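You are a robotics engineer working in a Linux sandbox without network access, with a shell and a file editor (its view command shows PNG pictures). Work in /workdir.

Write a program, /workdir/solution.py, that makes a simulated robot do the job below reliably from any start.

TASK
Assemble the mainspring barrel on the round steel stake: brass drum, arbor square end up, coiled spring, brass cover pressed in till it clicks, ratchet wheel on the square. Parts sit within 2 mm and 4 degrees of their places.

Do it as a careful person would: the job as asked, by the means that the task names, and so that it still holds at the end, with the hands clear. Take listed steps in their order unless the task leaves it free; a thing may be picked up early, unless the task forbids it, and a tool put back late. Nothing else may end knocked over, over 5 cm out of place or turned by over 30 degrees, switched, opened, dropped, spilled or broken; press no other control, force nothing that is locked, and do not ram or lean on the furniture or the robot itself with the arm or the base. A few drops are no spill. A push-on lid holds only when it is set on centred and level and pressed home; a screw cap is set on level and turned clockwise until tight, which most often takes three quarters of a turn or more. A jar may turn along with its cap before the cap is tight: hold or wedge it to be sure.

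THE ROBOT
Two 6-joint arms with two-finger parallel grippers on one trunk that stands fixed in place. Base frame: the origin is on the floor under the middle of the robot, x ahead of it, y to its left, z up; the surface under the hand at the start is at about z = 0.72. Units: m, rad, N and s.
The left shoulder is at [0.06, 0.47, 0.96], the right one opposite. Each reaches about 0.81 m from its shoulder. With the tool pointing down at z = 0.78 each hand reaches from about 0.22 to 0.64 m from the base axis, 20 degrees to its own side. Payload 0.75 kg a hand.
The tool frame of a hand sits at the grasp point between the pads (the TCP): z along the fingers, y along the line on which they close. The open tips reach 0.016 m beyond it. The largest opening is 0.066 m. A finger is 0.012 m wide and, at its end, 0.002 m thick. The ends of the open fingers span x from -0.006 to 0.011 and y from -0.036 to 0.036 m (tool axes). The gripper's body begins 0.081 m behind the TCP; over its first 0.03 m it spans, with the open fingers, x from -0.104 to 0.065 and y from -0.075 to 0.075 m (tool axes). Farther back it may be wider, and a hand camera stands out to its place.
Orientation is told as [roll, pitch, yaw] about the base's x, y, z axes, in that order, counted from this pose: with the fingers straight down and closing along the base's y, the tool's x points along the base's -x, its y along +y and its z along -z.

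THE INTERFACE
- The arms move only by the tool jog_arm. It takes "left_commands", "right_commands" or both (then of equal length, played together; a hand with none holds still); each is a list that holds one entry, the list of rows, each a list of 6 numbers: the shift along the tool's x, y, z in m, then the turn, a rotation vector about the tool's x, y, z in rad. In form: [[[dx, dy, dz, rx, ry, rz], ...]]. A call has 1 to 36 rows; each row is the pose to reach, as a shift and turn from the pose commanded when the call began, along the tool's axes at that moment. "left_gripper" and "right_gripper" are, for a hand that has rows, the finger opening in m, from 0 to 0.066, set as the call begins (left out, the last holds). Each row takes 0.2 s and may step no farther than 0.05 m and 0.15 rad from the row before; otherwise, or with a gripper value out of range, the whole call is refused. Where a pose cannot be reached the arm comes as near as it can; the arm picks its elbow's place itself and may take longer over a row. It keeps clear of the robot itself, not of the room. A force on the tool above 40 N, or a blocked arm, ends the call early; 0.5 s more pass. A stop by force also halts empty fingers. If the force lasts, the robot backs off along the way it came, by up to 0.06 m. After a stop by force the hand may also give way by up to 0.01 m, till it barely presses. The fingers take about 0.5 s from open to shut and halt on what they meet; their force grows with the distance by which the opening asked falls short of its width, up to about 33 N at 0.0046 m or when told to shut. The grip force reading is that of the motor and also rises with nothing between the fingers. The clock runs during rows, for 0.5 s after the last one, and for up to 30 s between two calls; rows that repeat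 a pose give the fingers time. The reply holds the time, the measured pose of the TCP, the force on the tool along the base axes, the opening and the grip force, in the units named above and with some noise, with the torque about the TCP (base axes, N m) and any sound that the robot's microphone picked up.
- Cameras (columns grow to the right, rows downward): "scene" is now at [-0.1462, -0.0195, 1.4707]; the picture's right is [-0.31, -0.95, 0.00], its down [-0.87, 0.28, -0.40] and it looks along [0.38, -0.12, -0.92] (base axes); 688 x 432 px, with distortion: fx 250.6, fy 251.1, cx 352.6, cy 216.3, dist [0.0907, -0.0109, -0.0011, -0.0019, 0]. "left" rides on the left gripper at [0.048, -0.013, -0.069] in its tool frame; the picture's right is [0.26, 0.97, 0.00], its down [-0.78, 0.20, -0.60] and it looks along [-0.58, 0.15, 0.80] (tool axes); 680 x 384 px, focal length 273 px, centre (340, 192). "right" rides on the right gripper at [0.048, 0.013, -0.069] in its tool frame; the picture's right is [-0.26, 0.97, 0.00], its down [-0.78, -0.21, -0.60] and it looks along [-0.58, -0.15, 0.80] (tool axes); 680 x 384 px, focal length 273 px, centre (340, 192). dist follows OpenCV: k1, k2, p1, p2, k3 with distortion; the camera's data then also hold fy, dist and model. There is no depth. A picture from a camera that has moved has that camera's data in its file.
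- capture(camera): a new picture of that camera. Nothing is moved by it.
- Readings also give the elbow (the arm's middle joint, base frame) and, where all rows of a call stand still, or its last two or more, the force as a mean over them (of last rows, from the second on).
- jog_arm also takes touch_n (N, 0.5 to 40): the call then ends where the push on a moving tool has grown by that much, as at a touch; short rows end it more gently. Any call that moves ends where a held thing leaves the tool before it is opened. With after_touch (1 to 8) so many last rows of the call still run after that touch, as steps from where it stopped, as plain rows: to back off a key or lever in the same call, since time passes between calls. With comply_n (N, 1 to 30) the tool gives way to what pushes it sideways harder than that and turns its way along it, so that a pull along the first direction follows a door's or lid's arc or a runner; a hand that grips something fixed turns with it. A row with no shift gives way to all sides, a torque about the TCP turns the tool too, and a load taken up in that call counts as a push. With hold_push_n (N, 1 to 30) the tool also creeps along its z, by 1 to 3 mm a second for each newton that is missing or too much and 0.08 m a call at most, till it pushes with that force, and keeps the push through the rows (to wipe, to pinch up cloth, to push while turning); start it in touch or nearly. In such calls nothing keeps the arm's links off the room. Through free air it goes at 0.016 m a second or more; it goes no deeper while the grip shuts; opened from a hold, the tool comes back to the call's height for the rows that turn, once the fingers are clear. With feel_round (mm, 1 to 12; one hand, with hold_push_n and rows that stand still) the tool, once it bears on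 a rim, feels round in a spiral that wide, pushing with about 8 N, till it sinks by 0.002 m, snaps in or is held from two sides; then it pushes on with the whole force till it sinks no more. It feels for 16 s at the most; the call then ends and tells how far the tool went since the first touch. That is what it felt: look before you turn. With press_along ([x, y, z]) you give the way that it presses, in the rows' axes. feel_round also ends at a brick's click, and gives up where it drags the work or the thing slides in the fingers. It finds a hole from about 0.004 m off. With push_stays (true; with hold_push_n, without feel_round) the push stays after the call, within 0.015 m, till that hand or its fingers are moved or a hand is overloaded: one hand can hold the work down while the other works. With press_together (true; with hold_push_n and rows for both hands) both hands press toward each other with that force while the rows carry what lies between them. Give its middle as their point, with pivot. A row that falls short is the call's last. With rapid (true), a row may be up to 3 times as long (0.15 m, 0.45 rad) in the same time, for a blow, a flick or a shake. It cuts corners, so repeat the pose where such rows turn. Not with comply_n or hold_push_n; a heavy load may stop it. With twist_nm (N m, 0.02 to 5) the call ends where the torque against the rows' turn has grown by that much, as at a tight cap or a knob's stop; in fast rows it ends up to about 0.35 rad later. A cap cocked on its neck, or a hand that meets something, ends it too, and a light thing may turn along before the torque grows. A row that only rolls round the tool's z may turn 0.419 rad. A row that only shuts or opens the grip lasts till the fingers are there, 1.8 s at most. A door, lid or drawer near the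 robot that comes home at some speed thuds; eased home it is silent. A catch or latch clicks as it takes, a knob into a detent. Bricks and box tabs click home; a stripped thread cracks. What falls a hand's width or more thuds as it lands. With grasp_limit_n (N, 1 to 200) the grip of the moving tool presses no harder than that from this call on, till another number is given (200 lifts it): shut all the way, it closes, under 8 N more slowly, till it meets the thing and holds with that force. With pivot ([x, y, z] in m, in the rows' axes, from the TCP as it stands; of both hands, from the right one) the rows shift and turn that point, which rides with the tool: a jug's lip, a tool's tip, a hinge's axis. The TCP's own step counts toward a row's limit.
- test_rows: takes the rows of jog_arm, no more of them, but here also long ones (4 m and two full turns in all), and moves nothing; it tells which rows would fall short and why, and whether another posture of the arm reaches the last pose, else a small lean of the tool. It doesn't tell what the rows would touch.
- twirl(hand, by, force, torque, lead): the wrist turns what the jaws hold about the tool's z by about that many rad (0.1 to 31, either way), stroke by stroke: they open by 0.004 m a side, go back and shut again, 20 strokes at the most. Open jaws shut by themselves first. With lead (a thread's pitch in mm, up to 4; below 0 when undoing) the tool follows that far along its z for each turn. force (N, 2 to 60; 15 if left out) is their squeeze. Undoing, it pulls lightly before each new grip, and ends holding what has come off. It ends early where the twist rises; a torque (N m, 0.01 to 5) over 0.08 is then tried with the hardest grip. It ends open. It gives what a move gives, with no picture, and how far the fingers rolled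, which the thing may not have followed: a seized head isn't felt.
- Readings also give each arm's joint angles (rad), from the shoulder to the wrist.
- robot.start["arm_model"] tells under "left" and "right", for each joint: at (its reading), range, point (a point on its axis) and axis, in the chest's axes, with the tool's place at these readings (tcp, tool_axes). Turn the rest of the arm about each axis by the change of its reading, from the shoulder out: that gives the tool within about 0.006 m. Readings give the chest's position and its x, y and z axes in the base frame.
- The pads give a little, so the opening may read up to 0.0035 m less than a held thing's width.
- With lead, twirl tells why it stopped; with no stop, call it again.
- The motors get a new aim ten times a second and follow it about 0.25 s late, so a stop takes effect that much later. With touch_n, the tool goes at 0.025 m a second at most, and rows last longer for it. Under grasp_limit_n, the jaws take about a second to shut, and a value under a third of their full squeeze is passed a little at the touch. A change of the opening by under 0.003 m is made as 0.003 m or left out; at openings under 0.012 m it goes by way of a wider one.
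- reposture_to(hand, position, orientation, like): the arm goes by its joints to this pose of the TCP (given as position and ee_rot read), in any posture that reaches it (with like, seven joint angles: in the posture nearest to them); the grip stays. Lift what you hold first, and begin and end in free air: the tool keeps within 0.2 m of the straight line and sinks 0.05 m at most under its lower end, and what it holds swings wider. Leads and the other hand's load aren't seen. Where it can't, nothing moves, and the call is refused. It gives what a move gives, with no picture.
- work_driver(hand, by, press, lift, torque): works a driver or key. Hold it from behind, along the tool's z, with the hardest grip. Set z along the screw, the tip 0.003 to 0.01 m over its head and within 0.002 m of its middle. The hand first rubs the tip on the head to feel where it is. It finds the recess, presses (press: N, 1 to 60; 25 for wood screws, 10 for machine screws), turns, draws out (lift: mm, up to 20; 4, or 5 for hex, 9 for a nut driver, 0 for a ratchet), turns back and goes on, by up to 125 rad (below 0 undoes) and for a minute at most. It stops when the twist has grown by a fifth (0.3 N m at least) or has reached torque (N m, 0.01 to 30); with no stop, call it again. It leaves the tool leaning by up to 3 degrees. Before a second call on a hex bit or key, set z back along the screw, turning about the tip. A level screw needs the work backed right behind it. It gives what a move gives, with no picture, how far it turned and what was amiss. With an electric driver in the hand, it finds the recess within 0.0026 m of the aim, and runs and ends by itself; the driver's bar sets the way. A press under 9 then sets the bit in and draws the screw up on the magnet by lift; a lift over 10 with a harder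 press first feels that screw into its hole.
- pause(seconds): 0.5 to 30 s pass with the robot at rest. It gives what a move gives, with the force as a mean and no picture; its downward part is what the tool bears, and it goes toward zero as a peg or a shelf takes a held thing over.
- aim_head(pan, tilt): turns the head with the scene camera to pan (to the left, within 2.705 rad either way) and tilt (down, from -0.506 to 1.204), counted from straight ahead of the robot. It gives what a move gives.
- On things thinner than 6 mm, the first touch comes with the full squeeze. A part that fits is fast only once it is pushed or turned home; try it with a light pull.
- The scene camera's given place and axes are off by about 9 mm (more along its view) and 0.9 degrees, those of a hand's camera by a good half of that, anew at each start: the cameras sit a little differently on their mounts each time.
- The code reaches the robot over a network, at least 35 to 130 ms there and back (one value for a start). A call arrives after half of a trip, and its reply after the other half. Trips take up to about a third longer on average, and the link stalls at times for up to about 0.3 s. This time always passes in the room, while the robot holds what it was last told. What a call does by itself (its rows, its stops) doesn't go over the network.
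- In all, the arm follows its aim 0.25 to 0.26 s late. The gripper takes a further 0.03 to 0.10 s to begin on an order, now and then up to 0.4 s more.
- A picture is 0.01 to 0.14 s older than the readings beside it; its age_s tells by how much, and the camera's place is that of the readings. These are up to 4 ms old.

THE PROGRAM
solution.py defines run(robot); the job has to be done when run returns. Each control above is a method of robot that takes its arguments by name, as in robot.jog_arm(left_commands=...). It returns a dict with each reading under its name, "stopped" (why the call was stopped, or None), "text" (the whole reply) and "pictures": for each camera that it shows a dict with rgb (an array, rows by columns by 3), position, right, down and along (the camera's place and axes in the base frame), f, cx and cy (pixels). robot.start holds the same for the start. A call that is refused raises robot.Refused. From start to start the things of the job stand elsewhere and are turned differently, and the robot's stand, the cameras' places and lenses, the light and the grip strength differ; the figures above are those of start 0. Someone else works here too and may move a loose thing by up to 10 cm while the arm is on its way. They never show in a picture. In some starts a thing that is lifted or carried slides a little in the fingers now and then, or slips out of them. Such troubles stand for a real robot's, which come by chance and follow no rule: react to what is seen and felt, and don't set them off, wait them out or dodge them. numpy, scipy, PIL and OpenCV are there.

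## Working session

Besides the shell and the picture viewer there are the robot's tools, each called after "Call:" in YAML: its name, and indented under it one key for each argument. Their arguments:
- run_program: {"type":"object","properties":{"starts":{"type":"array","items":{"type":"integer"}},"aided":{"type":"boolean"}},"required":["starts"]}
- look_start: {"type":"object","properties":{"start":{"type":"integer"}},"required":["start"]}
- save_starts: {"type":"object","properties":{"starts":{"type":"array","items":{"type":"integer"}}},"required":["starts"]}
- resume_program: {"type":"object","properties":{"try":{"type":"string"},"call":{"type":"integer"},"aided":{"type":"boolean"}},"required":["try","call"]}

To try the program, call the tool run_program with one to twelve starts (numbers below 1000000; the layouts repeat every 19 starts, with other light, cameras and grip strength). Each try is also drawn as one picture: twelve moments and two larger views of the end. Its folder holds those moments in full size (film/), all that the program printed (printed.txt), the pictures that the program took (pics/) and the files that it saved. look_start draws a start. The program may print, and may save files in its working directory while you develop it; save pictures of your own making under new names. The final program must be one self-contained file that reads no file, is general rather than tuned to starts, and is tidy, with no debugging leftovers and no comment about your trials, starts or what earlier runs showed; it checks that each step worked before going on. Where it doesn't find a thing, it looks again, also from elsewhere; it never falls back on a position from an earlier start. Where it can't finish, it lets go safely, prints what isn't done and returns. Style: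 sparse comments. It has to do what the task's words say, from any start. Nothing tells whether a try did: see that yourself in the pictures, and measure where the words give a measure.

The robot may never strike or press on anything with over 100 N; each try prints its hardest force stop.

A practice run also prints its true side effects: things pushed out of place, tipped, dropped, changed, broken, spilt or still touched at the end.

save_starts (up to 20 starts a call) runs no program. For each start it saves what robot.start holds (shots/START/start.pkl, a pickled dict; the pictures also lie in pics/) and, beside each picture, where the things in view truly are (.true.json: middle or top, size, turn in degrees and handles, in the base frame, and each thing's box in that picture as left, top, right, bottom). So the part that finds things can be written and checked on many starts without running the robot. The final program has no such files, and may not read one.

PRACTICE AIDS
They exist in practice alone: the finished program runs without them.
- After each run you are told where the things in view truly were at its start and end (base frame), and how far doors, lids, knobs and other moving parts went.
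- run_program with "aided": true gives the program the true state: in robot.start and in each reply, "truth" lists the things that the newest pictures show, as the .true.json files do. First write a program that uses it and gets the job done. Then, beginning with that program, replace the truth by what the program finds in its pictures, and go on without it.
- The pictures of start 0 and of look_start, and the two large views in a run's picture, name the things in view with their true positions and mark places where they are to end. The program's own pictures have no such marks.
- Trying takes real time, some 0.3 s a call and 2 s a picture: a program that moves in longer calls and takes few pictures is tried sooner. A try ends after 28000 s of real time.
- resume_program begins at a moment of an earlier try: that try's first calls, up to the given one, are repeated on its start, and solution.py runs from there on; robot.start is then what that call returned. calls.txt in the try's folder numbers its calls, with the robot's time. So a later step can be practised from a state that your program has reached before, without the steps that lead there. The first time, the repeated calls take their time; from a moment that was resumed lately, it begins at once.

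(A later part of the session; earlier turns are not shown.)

```bash
cd /workdir && cat src/h_job.py
```

```text
class Job:
    """Keeps where the things are, and takes the parts to the stake one by one."""

    def __init__(self, robot):
        self.robot = robot
        self.hands = self.fitter, self.helper = [Hand(robot, side) for side in ("left", "right")]
        self.places = {}
        self.seats = {"stake": np.eye(4)}
        self.doubted = {name: [] for name in LOOKS}
        self.survey_error = np.zeros(3)
        self.stake_yaw = None
        self.footprints = []
        self.setbacks = 0

    # Finding things

    def survey(self, names):
        for hand in self.hands:
            hand.park()
        self.robot.aim_head(pan=0.25 * np.sin(2.0 * self.setbacks), tilt=0.95)
        table = Survey(self.robot.capture(camera="scene")["pictures"]["scene"])
        for name in names:
            others = [(T[:3, 3], 25 + 0.5 * LOOKS[n].radius) for n, T in self.places.items() if n != name and n in LOOKS]
            spot = table.find(name, [(p - self.survey_error, r) for p, r in self.doubted[name] + others])
            self.places[name] = pose(p=spot + self.survey_error + UP * 10 * (name == "arbor"))
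            D.log("survey", name, self.places[name][:3, 3], table.peak, D.truth(name))  #dev

    def shape(self, name):
        if name == "stake":
            return Group([(SHAPES[n], T) for n, T in self.seats.items()])
        return SHAPES["arbor in block" if name == "arbor" else name]

    def obstacles(self, *without):
        return np.vstack([apply(T, self.shape(n).corners()) for n, T in self.places.items() if n not in without])

    def refind(self, hand, view, name, reach, depth, tilt, least=1.0):
        """Updates a thing's place from a picture. Tells whether it was there."""
        if name == "spring":
            tilt = 0.002
        fit, T = recognise(view, name, self.shape(name), inv(hand.camera) @ self.places[name], reach, depth, tilt)
        if name == "arbor":
            D.log("  arbor alone", view.score(ARBOR_OVER_BLOCK, T))  #dev
        taken = any(apart(apply(hand.camera, T[:3, 3]), U[:3, 3]) < 25 for n, U in self.places.items() if n != name and reach > 60)
        old = self.places[name]  #dev
        if fit > least and not taken:
            hand.level(T)
            self.places[name] = hand.camera @ T
        D.log("refind", name, fit, "d", self.places[name][:3, 3] - old[:3, 3], "sag", np.degrees(rotvec(hand.sag[:3, :3])), "at", self.places[name][:3, 3])  #dev
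        return fit > least and not taken

    def seek(self, hand, view, name):
        if not (self.refind(hand, view, name, 45, 10, 0.07) or self.refind(hand, view, name, 130, 10, 0.07, least=1.45)):
            self.doubted[name] = self.doubted[name][-2:] + [(self.places[name][:3, 3], 35)]
            raise Lost(name)

    def hold_at_stake(self):
        return self.fitter.held if self.fitter.cargo else planned_hold(self.fitter, "cover", self.places["stake"])

    def beside_stake(self, yaw):
        """The fitting hand's pose from which it sees the stake past its part."""
        hand = self.fitter
        aside = rot(UP * yaw) @ [0.8, -0.6 * hand.outward, 0] * (18 + LOOKS[hand.cargo].radius + 8 * (self.setbacks % 3) if hand.cargo else 20)
        return stance(yaw, self.places["stake"][:3, 3] + aside + UP * CLEAR, self.hold_at_stake())

    def plan_stake_yaw(self):
        hand, stake = self.fitter, self.places["stake"]
        name, held, yaws = hand.cargo or "drum", self.hold_at_stake(), YAWS
        if name == "ratchet":
            yaws = heading(stake @ self.seats["arbor"]) - heading(stance(0, UP, held) @ held) + YAWS[::12]
        self.stake_yaw = self.choose_yaw(
            hand, lambda yaw: [self.beside_stake(yaw), stance(yaw, stake[:3, 3] + UP * PARTS[name].seat, held)],
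            self.obstacles("stake", name), PARTS[name].width + 14, yaws, self.stake_yaw)

    def inspect(self):
        """Looks at the stake from just beside its axis. Returns the fit and the pose on the stake of each part."""
        hand = self.fitter
        for _ in range(4):
            spot = self.places["stake"][:3, 3]
            if hand.cargo or self.stake_yaw is None or hand.joints_for(self.beside_stake(self.stake_yaw)) is None:
                self.plan_stake_yaw()
            hand.travel(self.beside_stake(self.stake_yaw), None if hand.cargo else 66)
            view = hand.look_past_cargo()
            self.seek(hand, view, "stake")
            if apart(spot, self.places["stake"][:3, 3]) < 15:
                break
        found = {name: self.fit_on_stake(view, name) for name in self.seats}
        stake = found.pop("stake")[1]
        found = {name: (fit, inv(stake) @ T) for name, (fit, T) in found.items()}
        self.places["stake"] = hand.camera @ stake
        for name, (fit, S) in found.items():
            D.log("  seat", name, fit, S[:3, 3], "tilt", np.degrees(S[:2, 2]), "spin", np.degrees(heading(self.places["stake"] @ S)), D.truth(name))  #dev
            if fit > 1 and name != "spring" and apart(S[:3, 3], (0, 0)) < 2:
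                self.seats[name] = pose(S[:3, :3], np.r_[S[:2, 3], PARTS[name].seat])
        D.show(view, [(self.shape("stake"), inv(hand.camera) @ self.places["stake"])], "stack")  #dev
        return found

    def fit_on_stake(self, view, name):
        screens = [(SHAPES[n], inv(self.seats[name]) @ T) for n, T in self.seats.items() if n != name]
        T = inv(self.fitter.camera) @ self.places["stake"] @ self.seats[name]
        spin = 0.1 if name in KEYED else 1e-4
        prior = Prior(T, 0.2, 0.1, 0.04, spin, 12) if name == "arbor" else Prior(T, 1, 0.2 if name == "stake" else 2, 5e-4, spin)
        score, T = (view.softened(1.0) if name == "spring" else view).settle(Group([(SHAPES[name], np.eye(4))], screens), T, prior)
        return score / 0.28, T

    def take_bearings(self):
        """Finds the stake, and from two sights of it how the fitting hand is turned against its readings."""
        hand, guess = self.fitter, self.places["stake"][:3, 3]
        self.inspect()
        error = (self.places["stake"][:3, 3] - guess) * [1, 1, 0]
        if np.linalg.norm(error) < 45:
            self.survey_error = self.survey_error + error
            self.places.update({n: shifted(T, error) for n, T in self.places.items() if n != "stake"})
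        sights = []
        for way in (-1, 1):
            hand.glide(stance(self.stake_yaw, self.places["stake"][:3, 3] + UP * CLEAR + way * 25 * hand.frame[:3, 1], self.hold_at_stake()))
            if self.refind(hand, hand.look(), "stake", 12, 3, 0.02):
                sights.append(complex(*(hand.frame - self.places["stake"])[:2, 3]))
                sights.append(complex(*hand.frame[:2, 3]))
        if len(sights) == 4:
            turn = np.angle((sights[3] - sights[1]) / (sights[2] - sights[0]))
            hand.sag = hand.sag @ pose(rot(hand.frame[2, :3] * turn))
            hand.sags = [(hand.q, hand.sag)]
            D.log("yaw error", np.degrees(turn))  #dev

    # Fetching

    def choose_yaw(self, hand, frames_at, obstacles, opening, yaws=YAWS, so_far=None, extra=lambda yaw: 0.0):
        """The best way to turn the hand for the poses that go with it."""
        options = []
        for yaw in yaws:
            cost = effort(hand, frames_at(yaw), obstacles, opening)
            if cost < np.inf:
                cost += extra(yaw) - (so_far is not None and abs(wrap(yaw - so_far)) < 0.1)
                options.append((cost + 0.5 * self.setbacks * (1 + np.sin(3 * yaw + 2 * self.setbacks)), yaw))
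        for cost, yaw in sorted(options):
            high, low = frames_at(yaw)
            if cost < np.inf and hand.reaches([high, shifted(low, -15 * UP)]):
                D.log("yaw", hand.side, yaw, "cost", cost, hand.joints_for(low))  #dev
                return yaw
        raise Misfit("no pose of the hand reaches there")

    def square_cost(self, yaw, held):
        """The effort at the stake with the ratchet wheel turned to the arbor's square, if it is picked up at this yaw."""
        stake = self.places["stake"]
        yaw += heading(stake @ self.seats["arbor"]) - heading(self.places["ratchet"])
        return min(effort(self.fitter, [stance(yaw + turn, stake[:3, 3] + UP * z, held) for z in (CLEAR, 57)], np.empty((0, 3)), 0)
                   for turn in YAWS[::12])

    def grasp(self, hand, name):
        part = PARTS[name]
        held = planned_hold(hand, name, self.places[name], self.places["stake" if hand is self.fitter else name])
        opening = {"cover": 27, "ratchet": 23}.get(name, min(66, part.width + 18))

        def extra(yaw):
            return self.square_cost(yaw, held) if name == "ratchet" and hand is self.fitter else 0.0

        def over(z, yaw):
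            return stance(yaw, self.places[name][:3, 3] + UP * z, held)

        yaw = None
        for look in range(4):
            high = TABLE + CLEAR + 10 - part.grasp - self.places[name][2, 3]
            yaw = self.choose_yaw(hand, lambda y: [over(high, y), over(0, y)], self.obstacles(name), opening, YAWS, yaw, extra)
            if look and abs(wrap(yaw - heading(hand.frame))) < 0.3 and apart(hand.frame[:3, 3], over(0, yaw)[:3, 3]) < 30:
                break
            hand.travel(over(high, yaw), grip=66)
            self.seek(hand, hand.look(), name)
        hand.glide(over(part.top + 12 - part.grasp, yaw))
        if not self.refind(hand, hand.look(), name, 12, 4, 0.02):
            raise Lost(name)
        # On a hub the finger tips go down till they rest on the disc.
        hover, end = (10, -6) if name in HUBBED else (7, 0)
        for _ in range(3):
            hand.glide(over(hover, yaw), 4, opening)
            if not self.refind(hand, hand.look(), name, 4, 2, 0.02):
                raise Lost(name)
            hand.trim(over(hover - 4, yaw)[:3, 3], (0, 0, 0), 1.5)
            hand.sink(over(end, yaw), give=4.5)
            miss = (hand.frame - over(0, yaw))[:3, 3]
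            D.log("grasp miss", miss)  #dev
            if apart(miss, (0, 0)) < 3 and abs(miss[2]) < 2.8:
                return hand.grip(name, self.places[name])
        raise Trouble(f"the fingers did not get to the {name}")

    def pick(self, hand, name):
        self.grasp(hand, name)
        self.footprints += [T[:2, 3] for n, T in self.places.items() if n in (name, "stake") or name == "drum"]
        if name == "arbor":
            self.places["block"] = self.places[name] @ lifted(-10)
        hand.rise(TABLE + CLEAR)
        hand.look_past_cargo()

    def free_spot(self, name):
        """A bare spot among the places where things have stood, which suits both hands."""
        outline = cv2.convexHull(np.array(self.footprints, np.float32))
        obstacles, options = self.obstacles(name), []
        for x, y in np.mgrid[200:700:20, -300:300:20].reshape(2, -1).T.astype(float):
            spot = np.array([x, y, self.places[name][2, 3]])
            faults = [60 - apart(obstacles.T, spot).min(), -cv2.pointPolygonTest(outline, (x, y), True) - 10,
                      apart(self.fitter.chain.shoulder, spot) - 600, apart(self.helper.chain.shoulder, spot) - 620]
            options.append((np.maximum(faults, 0) @ [0.3, 0.3, 0.05, 0.05], spot))

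        def ease(spot):
            holds = planned_hold(self.fitter, name, pose(p=spot), self.places["stake"]), self.helper.held
            return -sum(min(effort(hand, [stance(yaw, spot, held)], obstacles, 66) for yaw in YAWS[::2])
                        for hand, held in zip((self.fitter, self.helper), holds))

        return best((ease(spot) - fault, spot) for fault, spot in sorted(options, key=lambda option: option[0])[:30])[1]

    def put_down(self, hand):
        name = hand.cargo
        spot = self.free_spot(name)
        D.log("spot", spot)  #dev
        yaw = self.choose_yaw(hand, lambda y: [stance(y, spot + UP * z, hand.held) for z in (CLEAR, 0)],
                              self.obstacles(name), PARTS[name].width + 14)
        hand.travel(stance(yaw, spot + UP * CLEAR, hand.held))
        hand.glide(stance(yaw, spot + UP * 22, hand.held))
        if hand.sink(stance(yaw, spot - UP * 35, hand.held), hand.held[:3, 3]):
            raise Trouble("the table was not felt")
        self.places[name] = hand.frame @ hand.held
        hand.let_go()
        hand.rise(TABLE + CLEAR)

    def fetch(self, name):
        far, near = (apart(self.places[name][:3, 3], hand.chain.shoulder) for hand in (self.fitter, self.helper))
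        if far > max(660, near) and name != "arbor":
            self.fitter.park()
            if not self.helper.cargo:
                self.pick(self.helper, name)
            self.put_down(self.helper)
        self.helper.park()
        self.pick(self.fitter, name)

    # Fitting

    def axis_point(self, name, z):
        """The point, z over the table, on the axis that the part goes onto."""
        stake = self.places["stake"]
        if name in ("cover", "ratchet"):
            point = apply(stake @ self.seats["arbor"], UP * PARTS["arbor"].top)
        else:
            point = (stake @ self.seats.get("drum", np.eye(4)))[:3, 3]
        return np.r_[point[:2], stake[2, 3] + z]

    def over_axis(self, z):
        """The fitting hand's pose that has its part on the axis, z over the table."""
        hand = self.fitter
        frame = stance(self.stake_yaw, self.axis_point(hand.cargo, z), hand.held)
        if hand.cargo == "ratchet":
            turn = wrap(heading(self.places["stake"] @ self.seats["arbor"]) - heading(frame @ hand.held), np.pi / 2)
            frame = stance(self.stake_yaw + turn, self.axis_point(hand.cargo, z), hand.held)
        return frame

    def height(self):
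        return (self.fitter.frame @ self.fitter.held - self.places["stake"])[2, 3]

    def state(self, tag):  #dev
        hand = self.fitter  #dev
        D.log(tag, (hand.frame @ hand.held)[:3, 3] - self.axis_point(hand.cargo, 0), "lag", 1000 * (hand.q - hand.aim), hand.reply[hand.side + "_contact_force"])  #dev

    def line_up(self, z, within, offset=np.zeros(3)):
        """Has the part hover on the axis, clear of a height."""
        hand = self.fitter
        hand.glide(self.over_axis(z + 5), step=4)
        if not self.refind(hand, hand.look_past_cargo(), "stake", 6, 1, 0.002, least=0.8):
            raise Trouble("the stake was not seen past the part")
        hand.trim(self.axis_point(hand.cargo, z + 1) + offset, hand.held[:3, 3], within)

    def enter(self, name):
        hand, part = self.fitter, PARTS[name]
        self.inspect()
        if name == "spring":
            self.line_up(PARTS["arbor"].seat + PARTS["arbor"].top, 1.5)
        elif part.entry < 70:
            hand.glide(self.over_axis(CLEAR - 20))
        for attempt in range(5):
            offset = rot(UP * 2.1 * attempt)[0] * 0.7 * (attempt > 1)
            self.line_up(part.entry, 0.5, offset)
            hand.picture()  #dev
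            for force in (0, 1.5, 2.5, 3.5):
                if force:
                    hand.stir(self.axis_point(name, 0) + offset, hand.held[:3, 3], force)
                hand.sink(shifted(self.over_axis(part.entry - 8), offset), hand.held[:3, 3])
                self.state("stirred" if force else "down")  #dev
                if self.height() < part.entry - (5 if name == "spring" else 2.5):
                    return
        raise Misfit(f"the {name} did not go in")

    def press(self):
        hand = self.fitter
        for _ in range(11):
            if hand.snapped:
                return
            step = hand.lean_on(-2.5 * UP, hand.held[:3, 3])
            hand.send([hand.aim + step * s for s in (0.33, 0.67, 1)])
            self.state("press")  #dev

    def seat(self, name):
        hand, part = self.fitter, PARTS[name]
        hand.snapped = False
        for force in (0, 1.5, 2.5):
            if force:
                hand.stir(self.axis_point(name, 0), hand.held[:3, 3], force)
            hand.sink(self.over_axis(40 if name == "spring" else part.seat - 5), hand.held[:3, 3])
            self.state("end")  #dev
            if name == "spring" or self.height() < part.seat + (4.5 if name == "cover" else 2.5):
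                break
        if name == "cover":
            self.press()
        self.seats[name] = spun(heading(inv(self.places["stake"]) @ hand.frame @ hand.held)) @ lifted(part.seat)
        del self.places[name]
        hand.let_go()
        hand.rise(TABLE + CLEAR)

    def check(self, name):
        """Looks whether a part sits in its place; if not, it counts as loose again."""
        part = PARTS[name]
        for _ in range(2):
            fit, S = self.inspect()[name]
            slack = {"spring": 11, "cover": 4 if self.fitter.snapped else 1}.get(name, 2.5)
            if fit > 1 and apart(S[:3, 3], (0, 0)) < (4 if name == "spring" else 2) and S[2, 3] < part.seat + slack:
                return
        del self.seats[name]
        self.places[name] = self.places["stake"] @ (S if fit > 1 else lifted(part.entry))
        raise Trouble(f"the {name} is not in its place")

    def recover(self, trouble):
        D.log("TROUBLE", repr(trouble))  #dev
        print("trouble:", str(trouble)[:70])  #dev
        for hand in self.hands:
            if hand.cargo and not hand.holds():
                name = hand.cargo
                self.places[name] = pose(p=np.r_[(hand.frame @ hand.held)[:2, 3], self.places[name][2, 3]])
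                hand.let_go()
            hand.resync()
            hand.rise(TABLE + CLEAR)
        if isinstance(trouble, Lost):
            self.survey([trouble.name])
        if isinstance(trouble, Misfit) and self.fitter.cargo not in (None, "arbor"):
            self.put_down(self.fitter)

    def persist(self, step, *args):
        trouble = None
        for self.setbacks in range(9):
            try:
                if trouble:
                    self.recover(trouble)
                return step(*args)
            except (Trouble, self.robot.Refused) as new:
                trouble = new
        raise trouble

    def fit(self, name):
        if name not in self.seats:
            if not self.fitter.cargo:
                self.fetch(name)
            self.enter(name)
            self.seat(name)
        self.check(name)

    def assemble(self):
        for hand in self.hands:
            shots = [(View(self.robot.start["pictures"][hand.side]), hand.width)]
            hand.resync()
            hand.park(grip=40)
            shots.append((hand.picture(), hand.width))
            hand.set_grip(66)
            hand.calibrate(shots + [(hand.picture(), hand.width)])
        self.survey(LOOKS)
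        self.fitter, self.helper = sorted(self.hands, key=lambda hand: sum(
            apart(hand.chain.shoulder, self.places[name][:3, 3]) for name in ("stake", "arbor")))
        self.persist(self.take_bearings)
        for name in PARTS:
            D.log("=====", name)  #dev
            D.checkpoint(self, name)  #dev
            self.persist(self.fit, name)
        self.fitter.park()
```

```bash
cd /workdir && cat src/a_base.py src/b1_shape.py src/b2_parts.py src/b3_view.py
```

```text
"""Assembles the mainspring barrel on the stake. Lengths are in mm, angles in rad."""
import copy
from collections import namedtuple

import cv2
import numpy as np

UP = np.array([0.0, 0.0, 1.0])
TOOL_DOWN = np.diag([-1.0, 1.0, -1.0])


class Trouble(Exception):
    """A step did not work."""


class Misfit(Trouble):
    """The part has to be taken hold of anew."""


class Lost(Trouble):
    def __init__(self, name):
        super().__init__(f"the {name} was not found")
        self.name = name


def unit(v):
    return v / np.linalg.norm(v, axis=-1, keepdims=True)


def rot(w):
    return cv2.Rodrigues(np.asarray(w, float))[0]


def rotvec(R):
    w = np.array([R[2, 1] - R[1, 2], R[0, 2] - R[2, 0], R[1, 0] - R[0, 1]]) / 2
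    s, c = np.linalg.norm(w), (np.trace(R) - 1) / 2
    if s < 1e-4 and c < 0:
        return cv2.Rodrigues(np.ascontiguousarray(R))[0].ravel()
    return w * np.arctan2(s, c) / max(s, 1e-12)


def proper(R):
    u, _, v = np.linalg.svd(R)
    return u @ v


def pose(R=None, p=(0, 0, 0)):
    T = np.eye(4)
    T[:3, :3] = np.eye(3) if R is None else R
    T[:3, 3] = p
    return T


def inv(T):
    return pose(T[:3, :3].T, -T[:3, :3].T @ T[:3, 3])


def apply(T, P):
    return np.asarray(P, float) @ T[:3, :3].T + T[:3, 3]


def lifted(z):
    return pose(p=(0, 0, z))


def spun(angle):
    return pose(rot(UP * angle))


def shifted(T, d):
    return pose(T[:3, :3], T[:3, 3] + d)


def swing(a, b):
    """The smallest turn that takes direction a to direction b."""
    w = np.cross(a, b)
    s = np.linalg.norm(w)
    return rot(w * np.arctan2(s, a @ b) / max(s, 1e-12))


def angle_between(a, b):
    return np.arctan2(np.linalg.norm(np.cross(a, b)), a @ b)


def wrap(a, period=2 * np.pi):
    return (a + period / 2) % period - period / 2


def from_rpy(e):
    return rot([0, 0, e[2]]) @ rot([0, e[1], 0]) @ rot([e[0], 0, 0]) @ TOOL_DOWN


def to_rpy(R):
    M = R @ TOOL_DOWN
    return [np.arctan2(M[2, 1], M[2, 2]), -np.arcsin(np.clip(M[2, 0], -1, 1)), np.arctan2(M[1, 0], M[0, 0])]


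def heading(T):
    return np.arctan2(T[1, 0], T[0, 0])


def apart(a, b):
    return np.hypot(a[0] - b[0], a[1] - b[1])


def best(scored):
    return max(scored, key=lambda entry: entry[0])
def square(half, z):
    return np.array([[half, half, z], [-half, half, z], [-half, -half, z], [half, -half, z]], float)


def circle(r, z, n=32):
    a = np.arange(n) * 2 * np.pi / n
    return np.c_[r * np.cos(a), r * np.sin(a), np.full(n, z)]


def loop(P):
    return list(zip(P, np.roll(P, -1, axis=0)))


class Shape:
    """The edges that a thing shows, and the bodies that hide them. It stands on z = 0."""

    def __init__(self, rings=(), walls=(), lines=(), profiles=(), boxes=()):
        self.rings = np.reshape(rings, (-1, 2)).astype(float)
        self.walls = np.reshape(walls, (-1, 3)).astype(float)
        self.lines = np.reshape(lines, (-1, 2, 3)).astype(float)
        self.boxes = np.reshape(boxes, (-1, 3)).astype(float)
        self.faces = np.reshape([f for p in profiles for f in loop(np.array(p, float))], (-1, 2, 2))

    def __add__(self, other):
        both = Shape()
        for name in vars(both):
            setattr(both, name, np.concatenate([getattr(self, name), getattr(other, name)]))
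        return both

    def corners(self):
        return np.vstack([circle(r, z) for r, z in self.rings] + [self.lines.reshape(-1, 3)])

    def hides(self, P, eye, skin=0.3):
        D = unit(eye - P) + 1e-9
        (r0, z0), (r1, z1) = self.faces.transpose(1, 2, 0)[..., None]
        z1 = np.where(np.abs(z1 - z0) < 1e-3, z0 + 1e-3, z1)
        slope = (r1 - r0) / (z1 - z0)
        r = r0 + slope * (P[:, 2] - z0)
        a = (D[:, :2] ** 2).sum(1) - (slope * D[:, 2]) ** 2
        b = (P[:, :2] * D[:, :2]).sum(1) - r * slope * D[:, 2]
        root = b * b - a * ((P[:, :2] ** 2).sum(1) - r * r)
        out = np.zeros(len(P), bool)
        for sign in (-1, 1):
            s = (sign * np.sqrt(np.abs(root)) - b) / a
            part = (P[:, 2] + s * D[:, 2] - z0) / (z1 - z0)
            out |= ((root > 0) & (s > skin) & (part > 0) & (part < 1)).any(0)
        for half, low, high in self.boxes:
            s = (np.array([[-half, -half, low], [half, half, high]])[:, None] - P) / D
            out |= s.max(0).min(1) > np.maximum(s.min(0).max(1), 0) + skin
        return out

    def edges(self, eye, step):
        """Points on the edges that show from the eye, with the edges' directions."""
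        points, ways = [], []
        for r, z in self.rings:
            P = circle(r, z, int(max(8, 2 * np.pi * r / step)))
            points.append(P)
            ways.append(P[:, [1, 0, 2]] * [-1 / r, 1 / r, 0])
        lines = list(self.lines)
        far = np.hypot(eye[0], eye[1])
        for r, z0, z1 in self.walls[self.walls[:, 0] < far]:
            for a in np.arctan2(eye[1], eye[0]) + np.array([-1, 1]) * np.arccos(r / far):
                lines.append([np.array([(r + 0.01) * np.cos(a), (r + 0.01) * np.sin(a), z]) for z in (z0, z1)])
        for a, b in lines:
            n = int(np.linalg.norm(np.cross(b - a, unit(eye - a))) / step + 0.3)
            points.append(a + np.outer((np.arange(n) + 0.5) / max(n, 1), b - a))
            ways.append(np.tile(unit(b - a), (n, 1)))
        points, ways = np.vstack(points), np.vstack(ways)
        shown = ~self.hides(points, eye)
        return points[shown], ways[shown]


class Group:
    """Shapes with their poses. They hide each other; screens only hide."""

    def __init__(self, members, screens=()):
        self.members, self.screens = list(members), list(screens)

    def corners(self):
        return np.vstack([apply(T, shape.corners()) for shape, T in self.members])

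    def edges(self, eye, step):
        points, ways = [], []
        for shape, T in self.members:
            P, W = shape.edges(apply(inv(T), eye), step)
            P, W = apply(T, P), W @ T[:3, :3].T
            for other, U in self.members + self.screens:
                if other is not shape:
                    shown = ~other.hides(apply(inv(U), P), apply(inv(U), eye))
                    P, W = P[shown], W[shown]
            points.append(P)
            ways.append(W)
        return np.vstack(points), np.vstack(ways)
def turned(profile, rings, walls=()):
    """A lathe part. The rings and walls that show are given by their corners in the profile."""
    return Shape([profile[i] for i in rings], [(*profile[i], profile[i + 1][1]) for i in walls], profiles=[profile])


def prism(half, z0, z1):
    edges = loop(square(half, z0)) + loop(square(half, z1)) + list(zip(square(half, z0), square(half, z1)))
    return Shape(lines=edges, boxes=[(half, z0, z1)])


def finger_corners(width, side, back):
    """Near-outer, near-inner and far-inner edge of a finger, so far back from its tip."""
    return np.array([[-4.9 - 0.21 * back, side * (width / 2 + 1.85 + 0.42 * back), back],
                     [-4.9 - 0.30 * back, side * (width / 2 + 0.094 * back), back],
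                     [4.9 + 0.35 * back, side * (width / 2 + 0.094 * back), back]])


def finger_tips(width):
    lines = []
    for side in (-1, 1):
        tip, near, far = (finger_corners(width, side, back) for back in (0, 1, 22))
        lines += [(near[0], far[0]), (near[2], far[2]), (tip[1] + [1, 0, 0], tip[2] - [1, 0, 0])]
    return Shape(lines=lines)


SAW = np.stack([circle(14.5, 3, 24), apply(spun(0.267), circle(17.4, 3, 24))], 1).reshape(-1, 3)
SQUARE_HOLE = Shape(lines=loop(square(2.9, 11)))
TOOTHLESS = turned([(3.2, 0), (15.5, 0), (15.5, 3), (7.5, 3), (7.5, 11), (3.2, 11)], range(2, 6), [3])
SHAPES = {
    "stake": turned([(4.4, 5), (0, 5), (0, 0), (40, 0), (40, 28.8), (39, 29.8), (31.6, 29.8), (30.45, 28.8), (30.45, 26), (4.4, 26)],
                    range(3, 10), [3]),
    "drum": turned([(4.3, 0), (29, 0), (29, 4.7), (26.3, 4.7), (26.3, 23.2), (23.9, 23.2), (23.9, 20), (22, 20), (22, 3.8), (4.8, 3.8)],
                   range(3, 10), [3]),
    "arbor": turned([(0, 0), (4, 0), (4, 12), (7, 12), (7, 26.5), (5.5, 28.5), (4, 28.5), (4, 39.3), (0, 39.3)], range(1, 8), [1, 3, 6])
    + prism(2.65, 39.3, 57),
    "spring": turned([(9.2, 0), (20.2, 0), (20.2, 15), (9.2, 15)], range(4), [1]),
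    "cover": turned([(4.05, 0), (23.3, 0), (23.3, 2.6), (8.95, 2.6), (7.9, 3.65), (7.9, 10.7), (4.05, 10.7)], range(1, 7), [4]),
    "ratchet": turned([(0, 0), (14.3, 0), (14.3, 3), (7.5, 3), (7.5, 11), (0, 11)], [3, 4], [3]) + Shape(lines=loop(SAW)) + SQUARE_HOLE,
    "block": prism(30, 0, 22),
}
ARBOR_OVER_BLOCK = Group([(SHAPES["arbor"], np.eye(4))], [(SHAPES["block"], lifted(-10))])
SHAPES["arbor in block"] = Group([(SHAPES["arbor"], np.eye(4)), (SHAPES["block"], lifted(-10))])

# Over the table: a part's foot when seated, and where it enters. Over its foot: its top and the finger tips. Its width there.
Part = namedtuple("Part", "seat entry top grasp width")
PARTS = {
    "drum": Part(26.0, 29.8, 23.2, 13.0, 52.6),
    "arbor": Part(17.7, 29.7, 57.0, 23.0, 13.0),
    "spring": Part(29.7, 49.2, 15.0, 10.0, 41.2),
    "cover": Part(46.1, 74.7, 10.7, 5.0, 14.5),
    "ratchet": Part(57.0, 74.7, 11.0, 5.3, 13.5),
}
KEYED = ("arbor", "ratchet")
HUBBED = ("cover", "ratchet")
COLOUR_AXES = np.array([[0.33, 0.34, 0.33], [0.9, -0.9, 0.0], [0.4, 0.4, -0.8]], np.float32)


def sample(image, uv):
    uv = np.asarray(uv, np.float32).reshape(len(uv), -1, 2)
    return cv2.remap(image, uv, None, cv2.INTER_LINEAR, borderMode=cv2.BORDER_CONSTANT)


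def slopes(image):
    return [cv2.Scharr(image, cv2.CV_32F, dx, 1 - dx, scale=1 / 32) for dx in (1, 0)]


class View:
    """A picture in which shapes are looked for. Poses are in the camera's frame."""

    def __init__(self, picture):
        self.rgb = picture["rgb"].astype(np.float32)
        self.K = np.array([[picture["f"], 0, picture["cx"] - 0.5], [0, picture["f"], picture["cy"] - 0.5], [0, 0, 1]])
        self.f = picture["f"]
        self.levels = [cv2.GaussianBlur(self.rgb, (0, 0), 0.55) @ COLOUR_AXES.T]
        for _ in range(2):
            self.levels.append(cv2.pyrDown(self.levels[-1]))
        self.gx, self.gy = slopes(self.levels[0])
        self.free = np.zeros(self.rgb.shape[:2], np.uint8)
        self.free[3:-3, 3:-3] = 1

    def softened(self, blur):
        new = copy.copy(self)
        new.levels = [cv2.GaussianBlur(level, (0, 0), blur / 2 ** i) for i, level in enumerate(self.levels)]
        new.gx, new.gy = slopes(new.levels[0])
        return new

    def project(self, P):
        return P[..., :2] / np.maximum(P[..., 2:], 1.0) * self.f + self.K[:2, 2]

    def hull(self, P):
        out = np.zeros_like(self.free)
        uv = np.clip(self.project(P), -3000, 3000)
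        return cv2.fillConvexPoly(out, cv2.convexHull(np.round(uv).astype(np.int32)), 1)

    def silhouette(self, shape, T):
        out = np.zeros_like(self.free)
        for face in shape.faces:
            a, b = (np.round(self.project(apply(T, circle(*corner)))).astype(np.int32) for corner in face)
            for quad in np.stack([a, b, np.roll(b, 1, 0), np.roll(a, 1, 0)], 1):
                cv2.fillConvexPoly(out, cv2.convexHull(quad), 1)
        for half, low, high in shape.boxes:
            out |= self.hull(apply(T, np.vstack([square(half, low), square(half, high)])))
        return out

    def without(self, mask, margin=2):
        new = copy.copy(self)
        new.free = self.free & (1 - cv2.dilate(mask, np.ones((2 * margin + 1,) * 2, np.uint8)))
        return new

    def outline(self, shape, T, gap=2.0):
        """The shape's edge points that are in plain view, and the share of all that they make up."""
        depth = apply(T, shape.corners().mean(0))[2]
        P, ways = shape.edges(inv(T)[:3, 3], gap * max(depth, 30) / self.f)
        if not len(P):
            return P, ways, 0.0
        free = sample(self.free, self.project(apply(T, P))).ravel() > 0
        return P[free], ways[free], free.mean()

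    def crossings(self, T, P, ways, reach):
        """For each edge point: its place and normal in the picture, and the picture's edges along that normal."""
        X = apply(T, P)
        uv = self.project(X)
        t = unit(self.project(X + 0.1 * ways @ T[:3, :3].T) - uv + 1e-9)
        n = t[:, ::-1] * [-1, 1]
        s = np.arange(-np.ceil(reach) - 1, np.ceil(reach) + 1.01, 0.5)
        at = uv[:, None] + s[:, None] * n[:, None]
        gx, gy = (sum(sample(g, at + k * t[:, None]) for k in (-1, 0, 1)) / 3 for g in (self.gx, self.gy))
        across, along = (np.linalg.norm(gx * d[:, None, :1] + gy * d[:, None, 1:], axis=2) for d in (n, t))
        before, peak, after = across[:, :-4], across[:, 2:-2], across[:, 4:]
        crest = (peak >= across[:, 1:-3]) & (peak > across[:, 3:-1])
        offset = s[2:-2] + np.clip(0.5 * (before - after) / np.minimum(before - 2 * peak + after, -1e-3), -0.6, 0.6)
        along = along[:, 2:-2]
        strength = crest * np.maximum(peak ** 2 - 3 * along ** 2, 0) / (peak ** 2 + along ** 2 + 25)
        return X, n, offset, strength

    def score(self, shape, T):
        P, ways, share = self.outline(shape, T)
        if len(P) < 12:
            return 0.0
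        _, _, offset, strength = self.crossings(T, P, ways, 1)
        return float((strength * np.exp(-0.5 * (offset / 0.6) ** 2)).max(1).mean() * min(1, 0.7 + share))

    def fit(self, shape, T, prior, spreads=(2.0, 1.4, 1.0, 0.7, 0.5, 0.4)):
        """Moves the shape till its edges lie on the picture's."""
        for i, spread in enumerate(spreads):
            if i % 3 == 0:
                P, ways, _ = self.outline(shape, T)
            if len(P) < 12:
                break
            X, n, offset, strength = self.crossings(T, P, ways, 2.2 * spread)
            pull = np.c_[n, -(n * X[:, :2]).sum(1) / X[:, 2]] * (self.f / X[:, 2:]) @ T[:3, :3]
            J = np.c_[pull, np.cross(P - prior.pivot, pull)]
            error, stiffness = prior.pull(T)
            x = np.zeros(6)
            for _ in range(3):
                w = strength * np.exp(-0.5 * ((offset - (J @ x)[:, None]) / spread) ** 2)
                w /= (w.sum(1, keepdims=True) + 0.15) * max(1.0, spread) ** 2
                x = np.linalg.solve(J.T * w.sum(1) @ J + stiffness, J.T @ (w * offset).sum(1) - stiffness @ error)
            T = T @ prior.step(x)
        return T

    def settle(self, shape, T, prior):
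        """The best of several fits, begun around T. Returns its score and pose."""
        T = self.fit(shape, T, prior, (3.0, 2.2, 1.6, 1.2, 0.8, 0.5))
        kept = self.score(shape, T), T
        tilt = min(prior.tilt, 0.05)
        for _ in range(2):
            before, T = kept
            pivot = apply(T, prior.pivot)
            nudges = [shifted(T, pivot * s * min(0.03, prior.along / pivot[2])) for s in (-1, 1)]
            nudges += [T @ prior.step(s * tilt * np.eye(6)[i]) for i in (3, 4) for s in (-1, 1) if tilt > 0.015]
            for N in nudges:
                N = self.fit(shape, N, prior, (1.4, 0.9, 0.6))
                kept = best([kept, (self.score(shape, N), N)])
            if kept[0] < before + 0.02:
                break
        T = self.fit(shape, kept[1], prior, (0.6, 0.5, 0.4))
        return self.score(shape, T), T

    def candidates(self, shape, T, reach, depth_error, spins=(0.0,), count=4):
        """The likeliest poses of the shape on the plane of T, within reach of it."""
        corners = shape.corners()
        middle = corners[:, 2].mean()
        grain = np.hypot(corners[:, 0], corners[:, 1]).max() / 20
        height = inv(T)[2, 3] - middle
        tile = min(2 * reach, 0.25 * height)
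        steps = int(np.ceil(reach / tile - 0.5))
        scales = 1 + 0.05 * np.arange(-round(30 * depth_error / height), round(30 * depth_error / height) + 1)
        found = []
        for x, y in tile * (np.mgrid[-steps:steps + 1, -steps:steps + 1].reshape(2, -1).T):
            if np.hypot(x, y) < reach + 0.7 * tile:
                found += self.search_tile(shape, T @ pose(p=(x, y, 0)), middle, tile, grain, scales, spins)
        kept = []
        for _, C in sorted(found, key=lambda f: -f[0]):
            spot = self.project(apply(C, UP * middle))
            if len(kept) < count and all(np.linalg.norm(spot - s) > 3 * grain * self.f / C[2, 3] for s, _ in kept):
                kept.append((spot, C))
        return [C for _, C in kept]

    def search_tile(self, shape, T, middle, tile, grain, scales, spins):
        eye, centre = inv(T)[:3, 3], apply(T, UP * middle)
        spot = self.project(centre)
        margin = 0.5 * tile * self.f / max(centre[2], 1)
        if centre[2] < 30 or np.any(spot < -margin) or np.any(spot > np.add(self.free.shape[::-1], margin)) \
                or np.hypot(eye[0], eye[1]) > 2.2 * (eye[2] - middle):
            return []
        templates = []
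        for spin in spins:
            P, ways = (v @ spun(spin)[:3, :3].T for v in shape.edges(apply(spun(-spin), eye), 1.5 * grain))
            a, b = ((eye + (X - eye) * (middle - eye[2]) / (X[:, 2:] - eye[2]))[:, :2] for X in (P, P + 0.1 * ways))
            twice = 2 * np.arctan2(*(b - a).T[::-1])
            templates += [(spin, s, a * s / grain, -np.cos(twice), -np.sin(twice)) for s in scales]
        shift = int(tile / grain / 2) + 2
        half = int(max(np.abs(t[2]).max() for t in templates)) + 2
        size = 2 * (half + shift) + 1
        plane = np.array([[grain, 0, -grain * (half + shift)], [0, grain, -grain * (half + shift)], [0, 0, 1]])
        H = self.K @ np.c_[T[:3, :2], centre] @ plane
        level = int(np.clip(np.log2(grain * self.f / centre[2]) + 0.5, 0, 2))
        flags = cv2.INTER_LINEAR | cv2.WARP_INVERSE_MAP
        top = cv2.warpPerspective(self.levels[level], np.diag([0.5 ** level, 0.5 ** level, 1]) @ H, (size, size), flags=flags)
        free = cv2.erode(cv2.warpPerspective(self.free, H, (size, size), flags=flags), np.ones((3, 3), np.uint8))
        if free.mean() < 0.15:
            return []
        gx, gy = slopes(cv2.GaussianBlur(top, (0, 0), 0.5))
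        xx, yy, xy = (gx * gx).sum(2), (gy * gy).sum(2), (gx * gy).sum(2)
        plus, cross = (free * m / (xx + yy + 36) for m in (xx - yy, 2 * xy))
        found = []
        for spin, s, uv, cos, sin in templates:
            u, v = np.round(uv + half).astype(int).T
            response = 0
            for field, weights in ((plus, cos), (cross, sin)):
                kernel = np.zeros((2 * half + 1,) * 2, np.float32)
                np.add.at(kernel, (v, u), weights / len(u))
                response = response + cv2.matchTemplate(field, kernel, cv2.TM_CCORR)
            _, value, _, at = cv2.minMaxLoc(response)
            C = T @ pose(p=np.r_[(np.array(at) - shift) * grain, 0]) @ spun(spin)
            found.append((value, shifted(C, apply(C, UP * middle) * (1 / s - 1))))
        return found


class Prior:
    """A pose as expected, and by how much it may be off: across, along its z, in tilt and in spin."""

    def __init__(self, T, across, along, tilt, spin=1e-4, height=0.0):
        self.T, self.along, self.tilt, self.pivot = T, along, tilt, UP * height
        self.stiffness = np.diag(1 / np.array([across, across, along, tilt, tilt, spin]) ** 2)

    def step(self, x):
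        R = rot(x[3:])
        return pose(R, x[:3] + self.pivot - R @ self.pivot)

    def pull(self, T):
        shift = (apply(T, self.pivot) - apply(self.T, self.pivot)) @ T[:3, :3]
        axis = self.T[:3, 2] @ T[:3, :3]
        return np.r_[shift, axis[1], -axis[0], 0], self.stiffness


def recognise(view, name, shape, T, reach, depth, tilt):
    """Looks for a thing near a pose in the camera's frame. Returns the fit, over 1 where it is good, and the pose."""
    middle, wide = shape.corners()[:, 2].mean(), reach > 20
    if name == "spring":
        view = view.softened(1.0)
    spins = np.arange(12) * np.pi / 24 if wide and name == "arbor" else (0.0,)
    starts = view.candidates(TOOTHLESS if name == "ratchet" else shape, T, reach, depth, spins, 4 if wide else 2) + [T]
    if name == "ratchet" and wide:
        starts = [view.settle(TOOTHLESS, C, Prior(C, 8, depth, tilt, height=middle))[1] for C in starts]
        starts = [C @ spun(k * np.pi / 36) for C in starts for k in range(3)]
    score, T = best(view.settle(shape, C, Prior(C, 8, depth, tilt, 0.1 if name in KEYED else 1e-4, middle)) for C in starts)
    if name == "ratchet":
        hole, T = best((view.score(SQUARE_HOLE, U), U) for U in (T @ spun(k * np.pi / 12) for k in range(-2, 4)))
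        score += hole
    D.show(view, [(shape, T)], f"{name} {score:.2f}")  #dev
    return score / {"ratchet": 0.65, "spring": 0.33}.get(name, 0.36), T
```

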